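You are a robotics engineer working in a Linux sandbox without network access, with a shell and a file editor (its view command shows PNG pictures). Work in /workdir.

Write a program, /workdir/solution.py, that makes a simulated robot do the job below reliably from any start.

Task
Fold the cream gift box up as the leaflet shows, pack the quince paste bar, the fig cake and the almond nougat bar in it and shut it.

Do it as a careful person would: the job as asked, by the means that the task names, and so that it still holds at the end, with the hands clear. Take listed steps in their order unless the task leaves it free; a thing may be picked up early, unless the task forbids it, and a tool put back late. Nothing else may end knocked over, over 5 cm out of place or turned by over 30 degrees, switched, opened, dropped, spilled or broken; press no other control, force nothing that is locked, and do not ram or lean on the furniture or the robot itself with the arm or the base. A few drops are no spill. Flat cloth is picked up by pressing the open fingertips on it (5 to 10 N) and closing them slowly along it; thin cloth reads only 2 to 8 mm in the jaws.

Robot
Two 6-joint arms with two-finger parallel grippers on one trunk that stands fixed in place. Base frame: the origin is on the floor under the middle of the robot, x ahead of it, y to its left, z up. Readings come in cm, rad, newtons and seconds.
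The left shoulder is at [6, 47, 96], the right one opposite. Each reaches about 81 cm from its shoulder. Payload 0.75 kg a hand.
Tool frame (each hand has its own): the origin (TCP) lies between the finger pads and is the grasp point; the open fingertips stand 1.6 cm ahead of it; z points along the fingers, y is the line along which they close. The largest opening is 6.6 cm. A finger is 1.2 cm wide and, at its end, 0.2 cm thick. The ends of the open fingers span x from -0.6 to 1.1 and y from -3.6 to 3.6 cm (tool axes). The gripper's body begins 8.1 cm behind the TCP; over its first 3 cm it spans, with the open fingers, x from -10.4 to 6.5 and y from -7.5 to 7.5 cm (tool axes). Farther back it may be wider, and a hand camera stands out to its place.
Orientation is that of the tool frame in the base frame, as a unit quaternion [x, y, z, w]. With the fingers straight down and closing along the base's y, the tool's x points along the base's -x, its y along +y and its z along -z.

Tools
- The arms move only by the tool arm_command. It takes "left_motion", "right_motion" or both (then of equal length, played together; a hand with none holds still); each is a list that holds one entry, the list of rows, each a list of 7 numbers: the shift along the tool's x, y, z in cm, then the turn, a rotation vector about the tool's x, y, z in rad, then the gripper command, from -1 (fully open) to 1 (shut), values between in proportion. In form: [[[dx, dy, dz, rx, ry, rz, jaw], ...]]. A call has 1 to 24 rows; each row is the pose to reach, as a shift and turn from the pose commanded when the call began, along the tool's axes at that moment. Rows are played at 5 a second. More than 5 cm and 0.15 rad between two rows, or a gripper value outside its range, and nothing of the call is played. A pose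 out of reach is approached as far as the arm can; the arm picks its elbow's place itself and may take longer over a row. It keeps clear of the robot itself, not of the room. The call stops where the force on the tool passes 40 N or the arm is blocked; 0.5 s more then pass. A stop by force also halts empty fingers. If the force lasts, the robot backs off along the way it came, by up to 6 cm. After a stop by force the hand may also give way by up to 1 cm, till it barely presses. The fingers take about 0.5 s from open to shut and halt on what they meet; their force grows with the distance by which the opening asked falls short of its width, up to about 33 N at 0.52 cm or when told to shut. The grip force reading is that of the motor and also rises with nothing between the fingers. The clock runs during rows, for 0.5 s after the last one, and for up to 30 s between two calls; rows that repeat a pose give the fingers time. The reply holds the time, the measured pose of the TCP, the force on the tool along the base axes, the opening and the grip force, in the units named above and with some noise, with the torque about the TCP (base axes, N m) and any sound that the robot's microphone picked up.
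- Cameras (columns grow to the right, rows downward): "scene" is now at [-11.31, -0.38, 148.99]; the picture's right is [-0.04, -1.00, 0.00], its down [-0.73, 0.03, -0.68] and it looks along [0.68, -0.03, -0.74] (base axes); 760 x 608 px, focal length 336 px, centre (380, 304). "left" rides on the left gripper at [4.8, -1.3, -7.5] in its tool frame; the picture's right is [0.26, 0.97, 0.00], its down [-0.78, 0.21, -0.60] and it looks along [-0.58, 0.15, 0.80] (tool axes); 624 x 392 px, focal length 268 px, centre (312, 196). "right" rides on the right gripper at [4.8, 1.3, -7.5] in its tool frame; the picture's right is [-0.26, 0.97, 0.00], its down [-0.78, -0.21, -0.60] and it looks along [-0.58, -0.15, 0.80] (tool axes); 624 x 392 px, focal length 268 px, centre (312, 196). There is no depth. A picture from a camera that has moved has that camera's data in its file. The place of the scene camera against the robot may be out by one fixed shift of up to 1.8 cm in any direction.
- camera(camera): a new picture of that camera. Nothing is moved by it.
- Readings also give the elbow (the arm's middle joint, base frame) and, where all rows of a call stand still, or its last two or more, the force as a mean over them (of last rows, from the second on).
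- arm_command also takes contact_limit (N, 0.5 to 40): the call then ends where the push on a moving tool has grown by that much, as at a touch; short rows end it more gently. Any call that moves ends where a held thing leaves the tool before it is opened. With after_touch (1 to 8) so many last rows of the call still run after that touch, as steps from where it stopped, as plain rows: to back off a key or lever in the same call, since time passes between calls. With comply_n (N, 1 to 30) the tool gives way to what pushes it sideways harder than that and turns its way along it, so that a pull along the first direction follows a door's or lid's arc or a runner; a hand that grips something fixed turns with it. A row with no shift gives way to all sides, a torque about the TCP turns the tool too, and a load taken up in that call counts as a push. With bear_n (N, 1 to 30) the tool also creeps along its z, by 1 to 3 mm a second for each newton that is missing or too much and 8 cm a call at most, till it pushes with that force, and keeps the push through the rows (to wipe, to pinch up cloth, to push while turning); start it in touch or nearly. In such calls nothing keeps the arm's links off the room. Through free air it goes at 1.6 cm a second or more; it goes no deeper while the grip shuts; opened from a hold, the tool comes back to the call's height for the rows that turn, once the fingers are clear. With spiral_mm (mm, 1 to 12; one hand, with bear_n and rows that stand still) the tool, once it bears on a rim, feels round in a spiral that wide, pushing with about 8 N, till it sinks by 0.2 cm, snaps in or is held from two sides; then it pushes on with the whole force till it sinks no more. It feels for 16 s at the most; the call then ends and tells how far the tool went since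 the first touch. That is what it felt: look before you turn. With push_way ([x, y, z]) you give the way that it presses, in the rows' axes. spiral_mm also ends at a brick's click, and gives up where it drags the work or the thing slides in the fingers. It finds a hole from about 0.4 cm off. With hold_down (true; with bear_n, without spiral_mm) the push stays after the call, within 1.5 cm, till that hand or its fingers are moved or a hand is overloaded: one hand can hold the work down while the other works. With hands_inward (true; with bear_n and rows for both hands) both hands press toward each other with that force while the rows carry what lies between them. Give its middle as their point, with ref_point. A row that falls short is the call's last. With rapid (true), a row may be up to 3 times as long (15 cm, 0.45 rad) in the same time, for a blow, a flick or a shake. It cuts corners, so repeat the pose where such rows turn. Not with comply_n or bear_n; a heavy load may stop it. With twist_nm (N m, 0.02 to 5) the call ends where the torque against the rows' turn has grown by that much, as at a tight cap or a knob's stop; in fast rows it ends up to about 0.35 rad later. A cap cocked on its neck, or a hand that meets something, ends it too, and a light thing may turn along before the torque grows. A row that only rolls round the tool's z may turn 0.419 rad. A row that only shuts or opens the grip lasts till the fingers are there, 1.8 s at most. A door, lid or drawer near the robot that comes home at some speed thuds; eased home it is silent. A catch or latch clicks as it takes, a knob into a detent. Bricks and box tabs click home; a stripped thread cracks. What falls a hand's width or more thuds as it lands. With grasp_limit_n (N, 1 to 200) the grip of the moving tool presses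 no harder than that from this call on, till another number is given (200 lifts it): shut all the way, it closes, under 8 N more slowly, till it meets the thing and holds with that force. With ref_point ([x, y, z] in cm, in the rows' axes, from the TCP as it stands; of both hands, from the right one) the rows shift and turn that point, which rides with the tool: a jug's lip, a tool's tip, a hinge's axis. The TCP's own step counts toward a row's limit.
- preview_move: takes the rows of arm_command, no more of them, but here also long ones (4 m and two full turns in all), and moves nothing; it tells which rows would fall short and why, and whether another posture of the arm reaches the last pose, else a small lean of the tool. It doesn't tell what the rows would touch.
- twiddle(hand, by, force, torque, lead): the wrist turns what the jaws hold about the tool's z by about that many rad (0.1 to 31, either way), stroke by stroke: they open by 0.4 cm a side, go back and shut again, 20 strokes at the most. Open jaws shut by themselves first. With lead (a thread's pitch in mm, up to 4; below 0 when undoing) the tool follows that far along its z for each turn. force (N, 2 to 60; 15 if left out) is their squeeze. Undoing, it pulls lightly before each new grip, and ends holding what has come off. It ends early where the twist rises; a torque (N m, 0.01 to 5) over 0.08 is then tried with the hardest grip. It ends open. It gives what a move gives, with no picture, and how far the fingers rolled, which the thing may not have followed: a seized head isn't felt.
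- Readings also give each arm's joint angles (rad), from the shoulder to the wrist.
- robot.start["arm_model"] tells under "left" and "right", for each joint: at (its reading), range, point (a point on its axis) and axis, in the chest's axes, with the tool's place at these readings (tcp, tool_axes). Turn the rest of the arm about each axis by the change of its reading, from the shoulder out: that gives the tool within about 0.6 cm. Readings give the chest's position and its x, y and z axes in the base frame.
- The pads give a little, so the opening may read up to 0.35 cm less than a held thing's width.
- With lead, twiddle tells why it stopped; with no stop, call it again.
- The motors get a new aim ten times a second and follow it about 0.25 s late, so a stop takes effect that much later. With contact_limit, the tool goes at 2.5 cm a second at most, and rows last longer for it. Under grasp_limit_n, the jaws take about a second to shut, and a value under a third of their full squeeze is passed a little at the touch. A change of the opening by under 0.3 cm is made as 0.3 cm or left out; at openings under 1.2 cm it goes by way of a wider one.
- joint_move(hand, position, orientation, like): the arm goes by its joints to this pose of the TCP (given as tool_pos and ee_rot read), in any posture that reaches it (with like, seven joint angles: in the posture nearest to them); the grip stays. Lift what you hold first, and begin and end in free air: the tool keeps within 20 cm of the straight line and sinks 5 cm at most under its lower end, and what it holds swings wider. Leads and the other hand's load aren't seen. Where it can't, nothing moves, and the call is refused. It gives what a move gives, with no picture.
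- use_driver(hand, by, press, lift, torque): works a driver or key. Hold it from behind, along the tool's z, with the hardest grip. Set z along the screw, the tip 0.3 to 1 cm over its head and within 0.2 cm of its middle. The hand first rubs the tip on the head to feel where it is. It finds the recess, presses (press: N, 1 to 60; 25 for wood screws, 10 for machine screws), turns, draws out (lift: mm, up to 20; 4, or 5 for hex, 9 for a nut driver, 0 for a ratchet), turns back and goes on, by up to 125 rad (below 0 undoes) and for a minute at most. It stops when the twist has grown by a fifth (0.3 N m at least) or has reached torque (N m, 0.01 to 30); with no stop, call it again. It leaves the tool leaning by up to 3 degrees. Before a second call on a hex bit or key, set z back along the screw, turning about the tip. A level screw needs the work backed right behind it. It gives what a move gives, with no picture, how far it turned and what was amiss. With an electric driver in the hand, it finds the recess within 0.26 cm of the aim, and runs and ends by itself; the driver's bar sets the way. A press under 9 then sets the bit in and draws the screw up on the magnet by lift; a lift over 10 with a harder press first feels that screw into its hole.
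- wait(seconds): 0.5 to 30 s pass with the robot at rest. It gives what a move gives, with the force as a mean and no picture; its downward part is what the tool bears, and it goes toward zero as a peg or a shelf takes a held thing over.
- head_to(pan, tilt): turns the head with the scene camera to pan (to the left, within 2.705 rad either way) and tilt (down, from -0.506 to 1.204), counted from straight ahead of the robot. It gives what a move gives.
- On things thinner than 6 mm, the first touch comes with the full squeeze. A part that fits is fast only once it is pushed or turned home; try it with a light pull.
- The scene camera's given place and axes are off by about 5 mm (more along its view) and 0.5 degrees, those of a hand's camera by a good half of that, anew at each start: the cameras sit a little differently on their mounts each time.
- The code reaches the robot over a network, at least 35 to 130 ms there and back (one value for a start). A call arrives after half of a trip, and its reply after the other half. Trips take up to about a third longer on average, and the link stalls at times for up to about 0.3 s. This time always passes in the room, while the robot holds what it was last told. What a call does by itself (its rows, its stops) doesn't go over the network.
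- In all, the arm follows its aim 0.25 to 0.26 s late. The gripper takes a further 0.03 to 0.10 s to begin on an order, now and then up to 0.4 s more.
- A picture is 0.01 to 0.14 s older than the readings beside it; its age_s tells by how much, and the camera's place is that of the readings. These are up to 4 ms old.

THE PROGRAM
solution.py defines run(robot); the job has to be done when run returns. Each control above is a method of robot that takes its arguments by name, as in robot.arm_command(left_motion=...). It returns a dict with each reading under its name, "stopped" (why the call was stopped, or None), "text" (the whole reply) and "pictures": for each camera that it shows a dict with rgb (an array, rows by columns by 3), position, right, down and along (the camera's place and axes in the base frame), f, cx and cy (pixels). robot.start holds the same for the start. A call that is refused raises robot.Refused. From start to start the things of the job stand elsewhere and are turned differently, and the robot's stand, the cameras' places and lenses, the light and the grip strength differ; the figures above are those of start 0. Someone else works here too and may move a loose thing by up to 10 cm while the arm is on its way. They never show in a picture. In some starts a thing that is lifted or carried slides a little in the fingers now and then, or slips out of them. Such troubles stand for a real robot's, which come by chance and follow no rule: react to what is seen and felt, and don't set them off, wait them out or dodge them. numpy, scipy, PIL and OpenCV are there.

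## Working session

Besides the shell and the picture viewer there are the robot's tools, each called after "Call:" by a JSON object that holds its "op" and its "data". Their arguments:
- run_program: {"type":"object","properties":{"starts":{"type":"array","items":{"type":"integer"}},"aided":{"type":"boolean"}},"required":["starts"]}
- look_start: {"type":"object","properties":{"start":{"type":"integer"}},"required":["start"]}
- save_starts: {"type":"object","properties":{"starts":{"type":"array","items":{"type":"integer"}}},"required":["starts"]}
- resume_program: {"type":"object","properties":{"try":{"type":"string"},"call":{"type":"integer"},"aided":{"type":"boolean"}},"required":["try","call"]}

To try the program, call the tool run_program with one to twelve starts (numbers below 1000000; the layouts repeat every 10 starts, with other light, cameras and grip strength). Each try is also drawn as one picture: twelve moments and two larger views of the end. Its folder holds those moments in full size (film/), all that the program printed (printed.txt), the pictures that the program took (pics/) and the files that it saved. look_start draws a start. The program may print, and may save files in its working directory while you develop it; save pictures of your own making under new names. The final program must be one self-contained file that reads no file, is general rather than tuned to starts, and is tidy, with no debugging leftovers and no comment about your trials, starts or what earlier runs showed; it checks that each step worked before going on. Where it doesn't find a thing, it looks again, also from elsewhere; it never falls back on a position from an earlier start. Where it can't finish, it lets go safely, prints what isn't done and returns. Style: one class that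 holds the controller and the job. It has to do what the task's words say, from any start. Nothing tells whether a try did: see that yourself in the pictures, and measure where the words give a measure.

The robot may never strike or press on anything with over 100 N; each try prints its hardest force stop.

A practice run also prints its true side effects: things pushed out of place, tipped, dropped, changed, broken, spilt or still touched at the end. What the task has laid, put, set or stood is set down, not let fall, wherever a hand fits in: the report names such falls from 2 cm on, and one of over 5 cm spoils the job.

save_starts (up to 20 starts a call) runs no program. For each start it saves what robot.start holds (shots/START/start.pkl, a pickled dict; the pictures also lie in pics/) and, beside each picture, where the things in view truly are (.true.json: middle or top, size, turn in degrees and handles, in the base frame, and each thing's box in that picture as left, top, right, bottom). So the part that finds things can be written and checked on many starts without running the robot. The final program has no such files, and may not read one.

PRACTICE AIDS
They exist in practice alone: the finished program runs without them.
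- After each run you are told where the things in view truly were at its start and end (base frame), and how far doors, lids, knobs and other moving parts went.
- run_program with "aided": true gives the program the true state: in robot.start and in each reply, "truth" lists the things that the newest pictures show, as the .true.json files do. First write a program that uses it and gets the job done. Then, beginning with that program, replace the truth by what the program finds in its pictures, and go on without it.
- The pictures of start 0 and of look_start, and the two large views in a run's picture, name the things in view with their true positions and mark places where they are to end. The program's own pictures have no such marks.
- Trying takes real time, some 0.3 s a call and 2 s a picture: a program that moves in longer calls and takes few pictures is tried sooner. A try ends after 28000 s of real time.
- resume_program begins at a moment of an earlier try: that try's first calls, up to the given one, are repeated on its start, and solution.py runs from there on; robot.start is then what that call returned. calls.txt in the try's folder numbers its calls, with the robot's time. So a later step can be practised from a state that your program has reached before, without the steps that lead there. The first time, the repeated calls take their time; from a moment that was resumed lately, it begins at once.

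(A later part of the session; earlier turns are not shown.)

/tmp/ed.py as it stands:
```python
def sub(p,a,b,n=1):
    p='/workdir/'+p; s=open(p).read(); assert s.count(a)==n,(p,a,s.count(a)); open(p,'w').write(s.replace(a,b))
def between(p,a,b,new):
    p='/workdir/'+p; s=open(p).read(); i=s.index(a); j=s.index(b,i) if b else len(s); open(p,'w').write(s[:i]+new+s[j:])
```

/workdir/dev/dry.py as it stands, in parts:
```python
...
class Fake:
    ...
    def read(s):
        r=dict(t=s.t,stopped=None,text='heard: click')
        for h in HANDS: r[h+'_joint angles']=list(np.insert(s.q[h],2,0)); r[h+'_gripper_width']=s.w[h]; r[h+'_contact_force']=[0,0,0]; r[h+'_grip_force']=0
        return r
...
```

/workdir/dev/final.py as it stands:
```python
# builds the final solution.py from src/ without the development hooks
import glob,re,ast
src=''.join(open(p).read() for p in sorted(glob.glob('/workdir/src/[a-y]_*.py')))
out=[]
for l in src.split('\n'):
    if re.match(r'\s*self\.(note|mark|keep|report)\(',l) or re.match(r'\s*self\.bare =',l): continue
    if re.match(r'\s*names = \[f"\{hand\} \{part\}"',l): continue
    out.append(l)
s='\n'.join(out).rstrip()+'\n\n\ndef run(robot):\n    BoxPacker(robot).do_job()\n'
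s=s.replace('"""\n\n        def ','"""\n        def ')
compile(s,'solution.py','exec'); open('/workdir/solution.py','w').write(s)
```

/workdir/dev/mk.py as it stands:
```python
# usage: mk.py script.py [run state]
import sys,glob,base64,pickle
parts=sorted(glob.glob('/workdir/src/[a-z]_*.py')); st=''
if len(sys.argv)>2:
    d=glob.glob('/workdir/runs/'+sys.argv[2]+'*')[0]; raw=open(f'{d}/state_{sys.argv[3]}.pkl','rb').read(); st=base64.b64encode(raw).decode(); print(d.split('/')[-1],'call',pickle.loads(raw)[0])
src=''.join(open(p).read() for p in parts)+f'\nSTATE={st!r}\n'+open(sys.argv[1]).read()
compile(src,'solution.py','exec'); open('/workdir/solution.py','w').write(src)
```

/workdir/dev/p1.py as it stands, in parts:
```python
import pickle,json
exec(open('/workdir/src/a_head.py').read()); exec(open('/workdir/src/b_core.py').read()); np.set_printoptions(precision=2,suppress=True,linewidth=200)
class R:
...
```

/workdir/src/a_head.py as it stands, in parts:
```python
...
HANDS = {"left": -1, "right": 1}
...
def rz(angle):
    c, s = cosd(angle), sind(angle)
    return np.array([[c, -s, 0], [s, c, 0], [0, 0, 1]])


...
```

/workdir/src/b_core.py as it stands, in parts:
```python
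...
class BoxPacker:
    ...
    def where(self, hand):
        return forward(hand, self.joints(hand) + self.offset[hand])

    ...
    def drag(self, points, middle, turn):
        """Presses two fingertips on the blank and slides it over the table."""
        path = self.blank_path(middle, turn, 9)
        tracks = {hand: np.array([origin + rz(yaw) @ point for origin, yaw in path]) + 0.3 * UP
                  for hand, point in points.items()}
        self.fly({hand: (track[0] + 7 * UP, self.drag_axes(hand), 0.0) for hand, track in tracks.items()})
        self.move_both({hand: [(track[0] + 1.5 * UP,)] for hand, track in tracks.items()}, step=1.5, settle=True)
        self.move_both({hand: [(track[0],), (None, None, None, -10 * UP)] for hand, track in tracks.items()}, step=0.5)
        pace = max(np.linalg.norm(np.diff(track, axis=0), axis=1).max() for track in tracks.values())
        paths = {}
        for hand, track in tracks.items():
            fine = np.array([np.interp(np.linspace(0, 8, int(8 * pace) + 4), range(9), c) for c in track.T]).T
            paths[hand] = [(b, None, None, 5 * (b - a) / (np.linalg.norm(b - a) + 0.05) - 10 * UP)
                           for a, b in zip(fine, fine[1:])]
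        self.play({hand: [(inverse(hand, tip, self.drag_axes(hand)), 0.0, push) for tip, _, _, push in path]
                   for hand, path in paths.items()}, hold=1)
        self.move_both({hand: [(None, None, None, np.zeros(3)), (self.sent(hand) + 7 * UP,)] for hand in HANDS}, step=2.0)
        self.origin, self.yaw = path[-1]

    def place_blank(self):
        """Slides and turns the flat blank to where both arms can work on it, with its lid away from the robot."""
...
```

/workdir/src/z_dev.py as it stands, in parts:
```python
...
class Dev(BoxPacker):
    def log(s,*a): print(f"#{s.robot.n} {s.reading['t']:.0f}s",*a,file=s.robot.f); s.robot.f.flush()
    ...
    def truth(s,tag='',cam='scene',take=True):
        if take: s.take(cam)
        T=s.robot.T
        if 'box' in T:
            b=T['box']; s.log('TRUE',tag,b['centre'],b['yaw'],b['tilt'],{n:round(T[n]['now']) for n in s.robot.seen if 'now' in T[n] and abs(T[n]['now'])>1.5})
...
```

```bash
cd /workdir && python3 - <<'E'
exec(open('/tmp/ed.py').read())
sub('src/b_core.py','int(8 * pace) + 4','int(16 * pace) + 4')
E
cat > dev/dr9.py <<'E'
def script(b):
    play=b.play
    def watch(paths,**k):
        ok=play(paths,**k)
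        n=max(map(len,paths.values()))
        if len(paths)==2 and n>6 and all(p[5][2][2]<-9 and p[0][2][2]<-9 for p in paths.values()):
            b.truth(); T=b.robot.T['box']
            b.log(ok,*[f"{h[0]} on card {(rz(-T['yaw'])@(b.where(h)[0]-T['centre']))[:2]} F {b.reading[h+'_contact_force']}" for h in HANDS])
        return ok
    b.play=watch
    b.place_blank()
E
python3 dev/mk.py dev/dr9.py 116_start89 cleared; grep -h DRAG runs/111_*/log.txt runs/101_*/log.txt runs/084_*/log.txt | cut -c1-140
```

```text
116_start89 call 61
#69 97s DRAG from [48.65 -2.22] 121 turn 48 to [43.  0.] {'left': [12.7, -8.3], 'right': [-11.3, 18.0]} far 73.0
#76 115s DRAG from [46.84  6.01] 161 turn 60 to [43.  0.] {'left': [-7.0, -8.4], 'right': [-6.0, 24.5]} far 73.0
#83 132s DRAG from [42.13  7.49] -154 turn 60 to [43.  0.] {'left': [-19.0, 0.0], 'right': [11.3, 18.0]} far 73.0
#91 151s DRAG from [38.37  3.2 ] -103 turn 27 to [42.82  3.45] {'left': [-19.0, 0.0], 'right': [11.3, 18.0]} far 73.0
#98 167s DRAG from [38.16  2.98] -81 turn 5 to [42.82  3.45] {'left': [-19.0, 0.0], 'right': [19.0, 0.0]} far 73.0
#63 86s DRAG from [36.69 -8.54] -44 turn -24 to [36.5  0. ] {'left': [-11.3, 18.0], 'right': [19.0, 0.0]} far 63.0
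#70 102s DRAG from [31.99 -3.58] -64 turn -12 to [40.02  3.45] {'left': [-11.3, 18.0], 'right': [19.0, 0.0]} far 63.0
#62 82s DRAG from [32.29  8.99] -162 turn 60 to [38.5  0. ] {'left': [-19.0, 0.0], 'right': [6.0, 24.5]} far 65.0
#69 99s DRAG from [30.48  5.8 ] -128 turn 52 to [42.02  3.45] {'left': [-19.0, 0.0], 'right': [11.3, 18.0]} far 65.0
#77 117s DRAG from [35.75  2.9 ] -83 turn 7 to [42.02  3.45] {'left': [-19.0, 0.0], 'right': [19.0, 0.0]} far 65.0
#62 83s DRAG from [47.68 -7.57] 73 turn -60 to [41.5  0. ] {'left': [11.3, 18.0], 'right': [-12.7, -8.3]} far 68.0
#70 101s DRAG from [45.28 -6.69] 21 turn -60 to [41.5  0. ] {'left': [-6.0, 24.5], 'right': [12.7, -8.3]} far 68.0
#78 119s DRAG from [41.81 -7.16] -26 turn -50 to [42.32  3.45] {'left': [-6.0, 24.5], 'right': [12.7, -8.3]} far 68.0
#86 137s DRAG from [38.94 -1.01] -66 turn -10 to [42.32  3.45] {'left': [-19.0, 0.0], 'right': [19.0, 0.0]} far 68.0
#62 84s DRAG from [42.15  4.46] 57 turn -60 to [39.  0.] {'left': [11.3, 18.0], 'right': [-7.0, -8.4]} far 65.5
#70 103s DRAG from [40.49 -6.36] 4 turn -60 to [39.  0.] {'left': [-6.0, 24.5], 'right': [12.7, -8.3]} far 65.5
#78 122s DRAG from [41.5  -8.57] -35 turn -36 to [39.  0.] {'left': [-6.0, 24.5], 'right': [12.7, -8.3]} far 65.5
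#85 139s DRAG from [39.86 -8.18] -51 turn -25 to [42.32  3.45] {'left': [-6.0, 24.5], 'right': [12.7, -8.3]} far 65.5
#92 156s DRAG from [39.18 -3.37] -64 turn -12 to [42.32  3.45] {'left': [-19.0, 0.0], 'right': [19.0, 0.0]} far 65.5
#62 86s DRAG from [48.65  6.3 ] 57 turn -24 to [40.  0.] {'left': [6.0, 24.5], 'right': [-12.7, -8.3]} far 66.5
#69 103s DRAG from [46.95 -2.96] 42 turn -60 to [39.5  0. ] {'left': [6.0, 24.5], 'right': [-7.0, -8.4]} far 66.0
#76 120s DRAG from [41.99 -7.98] -4 turn -60 to [40.  0.] {'left': [-6.0, 24.5], 'right': [12.7, -8.3]} far 66.5
#84 138s DRAG from [ 43.88 -10.47] -36 turn -40 to [42.32  3.45] {'left': [-6.0, 24.5], 'right': [12.7, -8.3]} far 66.5
#92 157s DRAG from [42.26 -6.21] -54 turn -22 to [42.32  3.45] {'left': [-19.0, 0.0], 'right': [19.0, 0.0]} far 68.0
#65 88s DRAG from [36.26 -1.61] -126 turn 50 to [42.32  3.45] {'left': [-19.0, 0.0], 'right': [11.3, 18.0]} far 68.0
#73 107s DRAG from [37.5   2.38] -83 turn 7 to [42.32  3.45] {'left': [-19.0, 0.0], 'right': [19.0, 0.0]} far 68.0
#62 80s DRAG from [32.37  9.16] -162 turn 60 to [38.  0.] {'left': [-19.0, 0.0], 'right': [6.0, 24.5]} far 64.5
#69 95s DRAG from [29.52  9.39] -145 turn 60 to [38.  0.] {'left': [-19.0, 0.0], 'right': [11.3, 18.0]} far 64.5
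#77 114s DRAG from [31.24  0.7 ] -92 turn 16 to [41.52  3.45] {'left': [-19.0, 0.0], 'right': [19.0, 0.0]} far 64.5
#84 129s DRAG from [34.42  1.8 ] -80 turn 4 to [41.52  3.45] {'left': [-19.0, 0.0], 'right': [19.0, 0.0]} far 64.5
#73 106s DRAG from [48.85 -1.88] 121 turn 60 to [43.  0.] {'left': [7.0, -8.4], 'right': [-11.3, 18.0]} far 73.5
#80 126s DRAG from [45.3   6.77] 172 turn 60 to [43.  0.] {'left': [-12.7, -8.3], 'right': [6.0, 24.5]} far 73.5
#88 145s DRAG from [46.33  9.33] -152 turn 60 to [43.  0.] {'left': [-19.0, 0.0], 'right': [11.3, 18.0]} far 73.5
#96 165s DRAG from [39.55  4.12] -106 turn 30 to [43.82  3.45] {'left': [-19.0, 0.0], 'right': [19.0, 0.0]} far 73.5
#103 181s DRAG from [40.06  3.32] -86 turn 10 to [43.82  3.45] {'left': [-19.0, 0.0], 'right': [19.0, 0.0]} far 73.5
#110 196s DRAG from [39.51  3.16] -81 turn 5 to [43.82  3.45] {'left': [-19.0, 0.0], 'right': [19.0, 0.0]} far 73.5
#62 89s DRAG from [47.73 -7.61] 72 turn -60 to [41.5  0. ] {'left': [11.3, 18.0], 'right': [-12.7, -8.3]} far 68.0
#70 109s DRAG from [45.4  -6.99] 20 turn -60 to [41.5  0. ] {'left': [-6.0, 24.5], 'right': [12.7, -8.3]} far 68.0
#78 128s DRAG from [42.04 -7.26] -27 turn -49 to [42.32  3.45] {'left': [-6.0, 24.5], 'right': [12.7, -8.3]} far 68.0
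#86 146s DRAG from [40.84 -3.22] -61 turn -15 to [42.32  3.45] {'left': [-19.0, 0.0], 'right': [19.0, 0.0]} far 68.0
#73 103s DRAG from [36.73 -8.52] -44 turn -24 to [36.  0.] {'left': [-11.3, 18.0], 'right': [19.0, 0.0]} far 62.5
#80 119s DRAG from [31.6  -3.09] -64 turn -12 to [39.52  3.45] {'left': [-6.0, 24.5], 'right': [12.7, -8.3]} far 62.5
#68 90s DRAG from [31.6  17.46] -117 turn 41 to [42.32  3.45] {'left': [-19.0, 0.0], 'right': [11.3, 18.0]} far 65.5
#75 109s DRAG from [37.24  4.79] -85 turn 9 to [42.32  3.45] {'left': [-19.0, 0.0], 'right': [19.0, 0.0]} far 65.5
#62 89s DRAG from [42.2   4.49] 57 turn -60 to [39.5  0. ] {'left': [11.3, 18.0], 'right': [-7.0, -8.4]} far 66.0
#70 110s DRAG from [40.79 -6.26] 3 turn -60 to [39.5  0. ] {'left': [-6.0, 24.5], 'right': [12.7, -8.3]} far 66.0
#78 129s DRAG from [44.1  -9.44] -31 turn -45 to [42.32  3.45] {'left': [-6.0, 24.5], 'right': [12.7, -8.3]} far 66.0
#86 149s DRAG from [42.16 -5.49] -54 turn -22 to [42.32  3.45] {'left': [-19.0, 0.0], 'right': [19.0, 0.0]} far 66.5
#64 90s DRAG from [48.54  6.49] 57 turn -24 to [39.5  0. ] {'left': [6.0, 24.5], 'right': [-12.7, -8.3]} far 66.0
#71 107s DRAG from [46.38 -3.11] 42 turn -60 to [39.  0.] {'left': [6.0, 24.5], 'right': [7.0, -8.4]} far 65.5
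#78 125s DRAG from [41.63 -8.24] -3 turn -60 to [39.  0.] {'left': [-6.0, 24.5], 'right': [12.7, -8.3]} far 65.5
#86 143s DRAG from [42.22 -9.99] -37 turn -36 to [39.  0.] {'left': [-6.0, 24.5], 'right': [12.7, -8.3]} far 65.5
#93 161s DRAG from [40.95 -9.19] -48 turn -28 to [42.32  3.45] {'left': [-6.0, 24.5], 'right': [12.7, -8.3]} far 65.5
#100 178s DRAG from [39.85 -4.68] -60 turn -16 to [42.32  3.45] {'left': [-19.0, 0.0], 'right': [19.0, 0.0]} far 65.5
#62 85s DRAG from [31.94 10.3 ] -87 turn 11 to [41.02  3.45] {'left': [-19.0, 0.0], 'right': [19.0, 0.0]} far 64.0
#69 98s DRAG from [32.28  9.84] -87 turn 11 to [41.02  3.45] {'left': [-19.0, 0.0], 'right': [19.0, 0.0]} far 64.0
#75 103s DRAG from [ 36.64 -10.68] -61 turn -15 to [42.32  3.45] {'left': [-6.0, 24.5], 'right': [12.7, -8.3]} far 67.5
#63 93s DRAG from [36.24 -1.54] -126 turn 50 to [42.32  3.45] {'left': [-19.0, 0.0], 'right': [11.3, 18.0]} far 69.0
#71 114s DRAG from [37.78  2.42] -83 turn 7 to [42.32  3.45] {'left': [-19.0, 0.0], 'right': [19.0, 0.0]} far 69.0
#62 85s DRAG from [32.41  8.81] -162 turn 60 to [38.  0.] {'left': [-19.0, 0.0], 'right': [6.0, 24.5]} far 64.5
#70 105s DRAG from [31.73  2.87] -109 turn 33 to [41.52  3.45] {'left': [-19.0, 0.0], 'right': [11.3, 18.0]} far 64.5
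```

Call:
{"op": "resume_program", "data": {"try": "116_start89", "call": 61, "aided": true}}

```text
start 89: the program ran to its end; ended at 122 s after 20 calls; force stops 0; side effects: none; picture: runs/118_start89/film.png
truly, at the start (base frame, cm): cream gift box middle [32.5, 8.6, 74.1], turned -163.0 degrees; quince paste bar middle [30.5, 33.7, 75.0], turned -9.0 degrees; cream gift box inside top [32.6, 8.2, 74.3], turned -163.0 degrees; fig cake middle [51.5, 35.0, 75.0], turned -149.0 degrees; almond nougat bar middle [42.2, -29.0, 75.0], turned 20.0 degrees; cream gift box lid middle [37.5, -7.3, 74.1], turned to -0.0 degrees (shut 90.0, open 0.0); cream gift box back wall middle [35.0, 0.6, 74.1], turned to -0.0 degrees (shut 90.0, open 0.0); cream gift box right lid wing middle [26.9, -10.7, 74.1], turned to 0.0 degrees (shut 90.0, open 0.0); cream gift box tuck flap middle [39.8, -14.8, 74.1], turned to -0.0 degrees (shut 90.0, open 0.0); cream gift box left front ear middle [41.9, 20.3, 74.1], turned to -0.0 degrees (shut 90.0, open 0.0); cream gift box right back ear middle [23.0, -3.0, 74.1], turned to 0.0 degrees (shut 90.0, open 0.0); cream gift box left lid wing middle [48.1, -4.1, 74.1], turned to 0.0 degrees (shut 90.0, open 0.0); cream gift box left back ear middle [46.9, 4.5, 74.1], turned to 0.0 degrees (shut 90.0, open 0.0); cream gift box right outer wall middle [20.1, 4.7, 74.1], turned to -0.0 degrees (shut 90.0, open 0.0); cream gift box front wall middle [30.0, 16.6, 74.1], turned to 0.0 degrees (shut 90.0, open 0.0); cream gift box left wall top middle [47.7, 13.4, 74.1], turned to 0.0 degrees (shut 90.0, open 0.0)
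truly, at the end (base frame, cm): cream gift box middle [36.7, 2.0, 74.2], turned -79.0 degrees; quince paste bar middle [34.2, 45.5, 75.0], turned 51.0 degrees; cream gift box inside top [37.1, 2.1, 74.3], turned -79.0 degrees; fig cake middle [52.0, 45.3, 75.0], turned -130.0 degrees; almond nougat bar middle [41.5, -46.2, 75.0], turned -50.0 degrees; cream gift box left inner wall middle [33.2, 20.6, 74.2], turned to 0.0 degrees (shut 90.0, open 0.0); cream gift box left wall top middle [33.8, 17.7, 74.2], turned to -0.0 degrees (shut 90.0, open 0.0); cream gift box left outer wall middle [34.3, 14.8, 74.2], turned to 0.0 degrees (shut 90.0, open 0.0); cream gift box left front ear middle [26.3, 12.8, 74.2], turned to 0.0 degrees (shut 90.0, open 0.0); cream gift box right inner wall middle [40.3, -16.6, 74.2], turned to -0.0 degrees (shut 90.0, open 0.0); cream gift box left back ear middle [42.6, 15.8, 74.2], turned to 0.0 degrees (shut 90.0, open 0.0); cream gift box right front ear middle [30.9, -11.8, 74.2], turned to 0.0 degrees (shut 90.0, open 0.0); cream gift box right wall top middle [39.7, -13.7, 74.2], turned to 0.0 degrees (shut 90.0, open 0.0); cream gift box right outer wall middle [39.2, -10.8, 74.2], turned to 0.0 degrees (shut 90.0, open 0.0); cream gift box left lid wing middle [51.2, 16.1, 74.2], turned to 0.0 degrees (shut 90.0, open 0.0)
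truly, parts that move: cream gift box lid turns from 90 (shut) to 0 (open) degrees: -0 at the start, -0 to -0 on the way, -0 at the end; cream gift box back wall turns from 90 (shut) to 0 (open) degrees: -0 at the start, -0 to -0 on the way, -0 at the end; cream gift box right lid wing turns from 90 (shut) to 0 (open) degrees: 0 at the start, 0 to 0 on the way, 0 at the end; cream gift box tuck flap turns from 90 (shut) to 0 (open) degrees: -0 at the start, -0.1 to -0 on the way, 0 at the end; cream gift box left front ear turns from 90 (shut) to 0 (open) degrees: -0 at the start, -0 to -0 on the way, 0 at the end; cream gift box right back ear turns from 90 (shut) to 0 (open) degrees: 0 at the start, 0 to 0 on the way, 0 at the end; cream gift box left lid wing turns from 90 (shut) to 0 (open) degrees: 0 at the start, 0 to 0 on the way, 0 at the end; cream gift box left back ear turns from 90 (shut) to 0 (open) degrees: 0 at the start, 0 to 0 on the way, 0 at the end
```

```bash
cd /workdir && cut -c1-230 runs/118_start89/log.txt
```

```text
#62 78s DRAG from [32.67  9.09] -163 turn 60 to [39.  0.] {'left': [-19.0, 0.0], 'right': [6.0, 24.5]} far 65.5
#69 97s TRUE  [33.0, 2.7, 74.2] -110.0 0 {}
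#69 97s True l on card [-17.99  -1.95] F [4.9, 0.1, 3.0] r on card [ 4.5  25.95] F [-11.3, -7.4, 13.0]
#72 103s DRAG from [33.03  3.15] -110 turn 34 to [42.32  3.45] {'left': [-19.0, 0.0], 'right': [11.3, 18.0]} far 65.5
#78 116s TRUE  [36.7, 2.0, 74.2] -80.0 0 {}
#78 116s True l on card [-19.24  -1.58] F [5.8, -0.4, 0.4] r on card [10.67 18.7 ] F [-9.3, -8.0, 11.9]
```

```bash
cd /workdir && python3 - <<'E'
exec(open('/tmp/ed.py').read())
sub('src/b_core.py','int(16 * pace) + 4','int(26 * pace) + 4')
E
python3 dev/mk.py dev/dr9.py 116_start89 cleared
```

```text
116_start89 call 61
```

Call:
{"op": "resume_program", "data": {"try": "116_start89", "call": 61, "aided": true}}

```text
start 89: the program ran to its end; ended at 133 s after 21 calls; force stops 0; side effects: none; picture: runs/119_start89/film.png
truly, at the start (base frame, cm): cream gift box middle [32.5, 8.6, 74.1], turned -163.0 degrees; quince paste bar middle [30.5, 33.7, 75.0], turned -9.0 degrees; cream gift box inside top [32.6, 8.2, 74.3], turned -163.0 degrees; fig cake middle [51.5, 35.0, 75.0], turned -149.0 degrees; almond nougat bar middle [42.2, -29.0, 75.0], turned 20.0 degrees; cream gift box lid middle [37.5, -7.3, 74.1], turned to -0.0 degrees (shut 90.0, open 0.0); cream gift box back wall middle [35.0, 0.6, 74.1], turned to -0.0 degrees (shut 90.0, open 0.0); cream gift box right lid wing middle [26.9, -10.7, 74.1], turned to 0.0 degrees (shut 90.0, open 0.0); cream gift box tuck flap middle [39.8, -14.8, 74.1], turned to -0.0 degrees (shut 90.0, open 0.0); cream gift box left front ear middle [41.9, 20.3, 74.1], turned to -0.0 degrees (shut 90.0, open 0.0); cream gift box right back ear middle [23.0, -3.0, 74.1], turned to 0.0 degrees (shut 90.0, open 0.0); cream gift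 box left lid wing middle [48.1, -4.1, 74.1], turned to 0.0 degrees (shut 90.0, open 0.0); cream gift box left back ear middle [46.9, 4.5, 74.1], turned to 0.0 degrees (shut 90.0, open 0.0); cream gift box right outer wall middle [20.1, 4.7, 74.1], turned to -0.0 degrees (shut 90.0, open 0.0); cream gift box front wall middle [30.0, 16.6, 74.1], turned to 0.0 degrees (shut 90.0, open 0.0); cream gift box left wall top middle [47.7, 13.4, 74.1], turned to 0.0 degrees (shut 90.0, open 0.0)
truly, at the end (base frame, cm): cream gift box middle [36.9, 2.1, 74.2], turned -79.0 degrees; quince paste bar middle [34.2, 45.5, 75.0], turned 51.0 degrees; cream gift box inside top [37.3, 2.2, 74.3], turned -79.0 degrees; fig cake middle [52.0, 45.3, 75.0], turned -130.0 degrees; almond nougat bar middle [41.5, -46.2, 75.0], turned -50.0 degrees; cream gift box left inner wall middle [33.3, 20.7, 74.2], turned to 0.0 degrees (shut 90.0, open 0.0); cream gift box left wall top middle [33.9, 17.8, 74.2], turned to -0.0 degrees (shut 90.0, open 0.0); cream gift box left outer wall middle [34.4, 14.9, 74.2], turned to 0.0 degrees (shut 90.0, open 0.0); cream gift box left front ear middle [26.4, 12.8, 74.2], turned to 0.0 degrees (shut 90.0, open 0.0); cream gift box right inner wall middle [40.5, -16.5, 74.2], turned to -0.0 degrees (shut 90.0, open 0.0); cream gift box left back ear middle [42.6, 16.0, 74.2], turned to 0.0 degrees (shut 90.0, open 0.0); cream gift box right front ear middle [31.1, -11.7, 74.2], turned to 0.0 degrees (shut 90.0, open 0.0); cream gift box right wall top middle [39.9, -13.6, 74.2], turned to -0.0 degrees (shut 90.0, open 0.0); cream gift box right outer wall middle [39.3, -10.7, 74.2], turned to 0.0 degrees (shut 90.0, open 0.0); cream gift box left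 lid wing middle [51.3, 16.2, 74.2], turned to 0.0 degrees (shut 90.0, open 0.0)
truly, parts that move: cream gift box lid turns from 90 (shut) to 0 (open) degrees: -0 at the start, -0 to -0 on the way, 0 at the end; cream gift box back wall turns from 90 (shut) to 0 (open) degrees: -0 at the start, -0 to -0 on the way, -0 at the end; cream gift box right lid wing turns from 90 (shut) to 0 (open) degrees: 0 at the start, 0 to 0 on the way, -0 at the end; cream gift box tuck flap turns from 90 (shut) to 0 (open) degrees: -0 at the start, -0 to -0 on the way, 0 at the end; cream gift box left front ear turns from 90 (shut) to 0 (open) degrees: -0 at the start, -0 to -0 on the way, 0 at the end; cream gift box right back ear turns from 90 (shut) to 0 (open) degrees: 0 at the start, 0 to 0 on the way, 0 at the end; cream gift box left lid wing turns from 90 (shut) to 0 (open) degrees: 0 at the start, 0 to 0 on the way, 0 at the end; cream gift box left back ear turns from 90 (shut) to 0 (open) degrees: 0 at the start, 0 to 0 on the way, 0 at the end
```

```bash
cd /workdir && cut -c1-230 runs/119_start89/log.txt; python3 dev/mk.py dev/dr9.py 101_start65 cleared
```

```text
#62 78s DRAG from [32.67  9.09] -163 turn 60 to [39.  0.] {'left': [-19.0, 0.0], 'right': [6.0, 24.5]} far 65.5
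#70 104s TRUE  [33.3, 2.5, 74.2] -109.0 0 {}
#70 104s True l on card [-18.11  -1.85] F [6.3, 0.7, 1.9] r on card [ 4.7  25.62] F [-11.6, -7.8, 13.4]
#73 109s DRAG from [33.45  2.99] -109 turn 33 to [42.32  3.45] {'left': [-19.0, 0.0], 'right': [11.3, 18.0]} far 65.5
#79 126s TRUE  [36.9, 2.1, 74.2] -79.0 0 {}
#79 126s True l on card [-19.25  -1.4 ] F [4.9, -1.6, 0.4] r on card [10.94 18.54] F [-12.5, -10.5, 12.2]
101_start65 call 61
```

```bash
cd /workdir && python3 - <<'E'
exec(open('/tmp/ed.py').read())
sub('src/b_core.py','int(26 * pace) + 4','int(20 * pace) + 4')
sub('src/b_core.py','"""Presses two fingertips on the blank and slides it over the table."""','"""Presses two fingertips on the blank and slides it over the table, slowly so that they do not slip on it."""')
E
python3 dev/mk.py dev/dr9.py 101_start65 cleared
```

```text
101_start65 call 61
```

Call:
{"op": "resume_program", "data": {"try": "101_start65", "call": 61, "aided": true}}

```text
start 65: the program ran to its end; ended at 174 s after 38 calls; force stops 0; side effects: none; picture: runs/120_start65/film.png
truly, at the start (base frame, cm): cream gift box middle [48.5, 5.8, 74.1], turned 57.0 degrees; quince paste bar middle [44.3, 40.0, 75.0], turned -64.0 degrees; cream gift box inside top [48.2, 6.0, 74.3], turned 57.0 degrees; fig cake middle [32.2, 31.6, 75.0], turned 17.0 degrees; almond nougat bar middle [43.9, -26.6, 75.0], turned 55.0 degrees; cream gift box left back ear middle [34.8, -0.2, 74.1], turned to 0.0 degrees (shut 90.0, open 0.0); cream gift box left lid wing middle [28.4, 5.6, 74.1], turned to 0.0 degrees (shut 90.0, open 0.0); cream gift box left inner wall middle [38.2, -10.0, 74.1], turned to 0.0 degrees (shut 90.0, open 0.0); cream gift box left wall top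 middle [39.8, -7.6, 74.1], turned to 0.0 degrees (shut 90.0, open 0.0); cream gift box left outer wall middle [41.5, -5.1, 74.1], turned to -0.0 degrees (shut 90.0, open 0.0); cream gift box back wall middle [41.5, 10.4, 74.1], turned to -0.0 degrees (shut 90.0, open 0.0); cream gift box lid middle [34.6, 14.9, 74.1], turned to -0.0 degrees (shut 90.0, open 0.0); cream gift box left front ear middle [48.7, -9.2, 74.1], turned to -0.0 degrees (shut 90.0, open 0.0); cream gift box tuck flap middle [28.0, 19.2, 74.1], turned to -0.0 degrees (shut 90.0, open 0.0); cream gift box right lid wing middle [40.5, 24.3, 74.1], turned to 0.0 degrees (shut 90.0, open 0.0); cream gift box right back ear middle [48.4, 20.8, 74.1], turned to 0.0 degrees (shut 90.0, open 0.0)
truly, at the end (base frame, cm): cream gift box middle [36.4, 0.5, 74.2], turned -75.0 degrees; quince paste bar middle [44.0, 45.1, 75.0], turned -129.0 degrees; cream gift box inside top [36.8, 0.6, 74.3], turned -75.0 degrees; fig cake middle [56.4, 45.4, 75.0], turned 50.0 degrees; almond nougat bar middle [43.9, -46.0, 75.0], turned 130.0 degrees; cream gift box left inner wall middle [31.4, 18.8, 74.2], turned to 0.0 degrees (shut 90.0, open 0.0); cream gift box left wall top middle [32.2, 15.9, 74.2], turned to 0.0 degrees (shut 90.0, open 0.0); cream gift box right inner wall middle [41.3, -17.8, 74.2], turned to 0.0 degrees (shut 90.0, open 0.0); cream gift box right front ear middle [31.7, -13.7, 74.2], turned to 0.0 degrees (shut 90.0, open 0.0); cream gift box left outer wall middle [33.0, 13.0, 74.2], turned to 0.0 degrees (shut 90.0, open 0.0); cream gift box left back ear middle [41.1, 14.7, 74.2], turned to 0.0 degrees (shut 90.0, open 0.0); cream gift box right wall top middle [40.6, -14.9, 74.2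], turned to -0.0 degrees (shut 90.0, open 0.0); cream gift box left front ear middle [25.1, 10.4, 74.2], turned to 0.0 degrees (shut 90.0, open 0.0); cream gift box right outer wall middle [39.8, -12.1, 74.2], turned to 0.0 degrees (shut 90.0, open 0.0); cream gift box left lid wing middle [49.7, 15.6, 74.2], turned to 0.0 degrees (shut 90.0, open 0.0)
truly, parts that move: cream gift box left back ear turns from 90 (shut) to 0 (open) degrees: 0 at the start, 0 to 0 on the way, 0 at the end; cream gift box left lid wing turns from 90 (shut) to 0 (open) degrees: 0 at the start, 0 to 0 on the way, 0 at the end; cream gift box left inner wall turns from 90 (shut) to 0 (open) degrees: 0 at the start, 0 to 0 on the way, 0 at the end; cream gift box left wall top turns from 90 (shut) to 0 (open) degrees: 0 at the start, 0 to 0 on the way, 0 at the end; cream gift box left outer wall turns from 90 (shut) to 0 (open) degrees: -0 at the start, -0 to -0 on the way, 0 at the end; cream gift box back wall turns from 90 (shut) to 0 (open) degrees: -0 at the start, -0 to -0 on the way, -0 at the end; cream gift box lid turns from 90 (shut) to 0 (open) degrees: -0 at the start, -0 to -0 on the way, -0 at the end; cream gift box left front ear turns from 90 (shut) to 0 (open) degrees: -0 at the start, -0.1 to -0 on the way, 0 at the end
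```

```bash
cd /workdir && cut -c1-200 runs/120_start65/log.txt
```

```text
#62 86s DRAG from [48.65  6.3 ] 57 turn -24 to [40.  0.] {'left': [6.0, 24.5], 'right': [-12.7, -8.3]} far 66.5
#68 103s TRUE  [44.2, -4.6, 74.2] 36.0 0 {}
#68 103s True l on card [ 6.83 24.36] F [-7.4, 8.4, 15.2] r on card [-14.78  -7.44] F [5.7, 4.3, 0.4]
#71 108s DRAG from [44.21 -4.31] 36 turn -60 to [39.5  0. ] {'left': [6.0, 24.5], 'right': [7.0, -8.4]} far 66.0
#78 127s TRUE  [39.2, -7.6, 74.2] -16.0 0 {}
#78 127s True l on card [ 7.02 25.09] F [-10.4, 7.3, 17.1] r on card [ 2.92 -8.14] F [6.9, 1.7, 0.3]
#81 133s DRAG from [39.14 -7.29] -16 turn -60 to [39.5  0. ] {'left': [-6.0, 24.5], 'right': [19.0, 0.0]} far 66.0
#88 153s TRUE  [34.9, -4.3, 74.2] -69.0 0 {}
#88 153s True l on card [-6.27 25.57] F [-9.5, 8.4, 19.0] r on card [15.91 -2.53] F [6.0, 1.5, -0.4]
#91 158s DRAG from [34.82 -3.86] -69 turn -7 to [42.32  3.45] {'left': [-11.3, 18.0], 'right': [19.0, 0.0]} far 66.0
#96 169s TRUE  [36.3, 0.3, 74.2] -75.0 0 {}
#96 169s True l on card [-11.97  18.33] F [-11.2, -0.2, 15.8] r on card [17.59  0.2 ] F [-3.3, -8.7, 10.9]
```

```bash
cd /workdir && python3 dev/final.py && python3 dev/lint.py | grep -v "unused local"; grep -nE "self\.(note|mark|keep|report|log|tipbox|bare)|open\(|pickle|truth" solution.py; awk 'length>138 {print NR": "$0}' solution.py; cp solution.py /tmp/solution_121.py; rm -rf /tmp/src_121; cp -r src /tmp/src_121
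```

```text
unused globals ['rim_samples', 'run']
unused methods ['__init__', 'do_job']
undefined attrs []
unread attrs []
dups []
long lines 43
1161:             self.work(hand, [at((17, 0, 0), 2.0), at((32, 0, 0), 2.0)] + [at((outer, 5, 5), 2.9 - outer / 53, 3) for outer in range(45, 91, 15)], 1.5)
```

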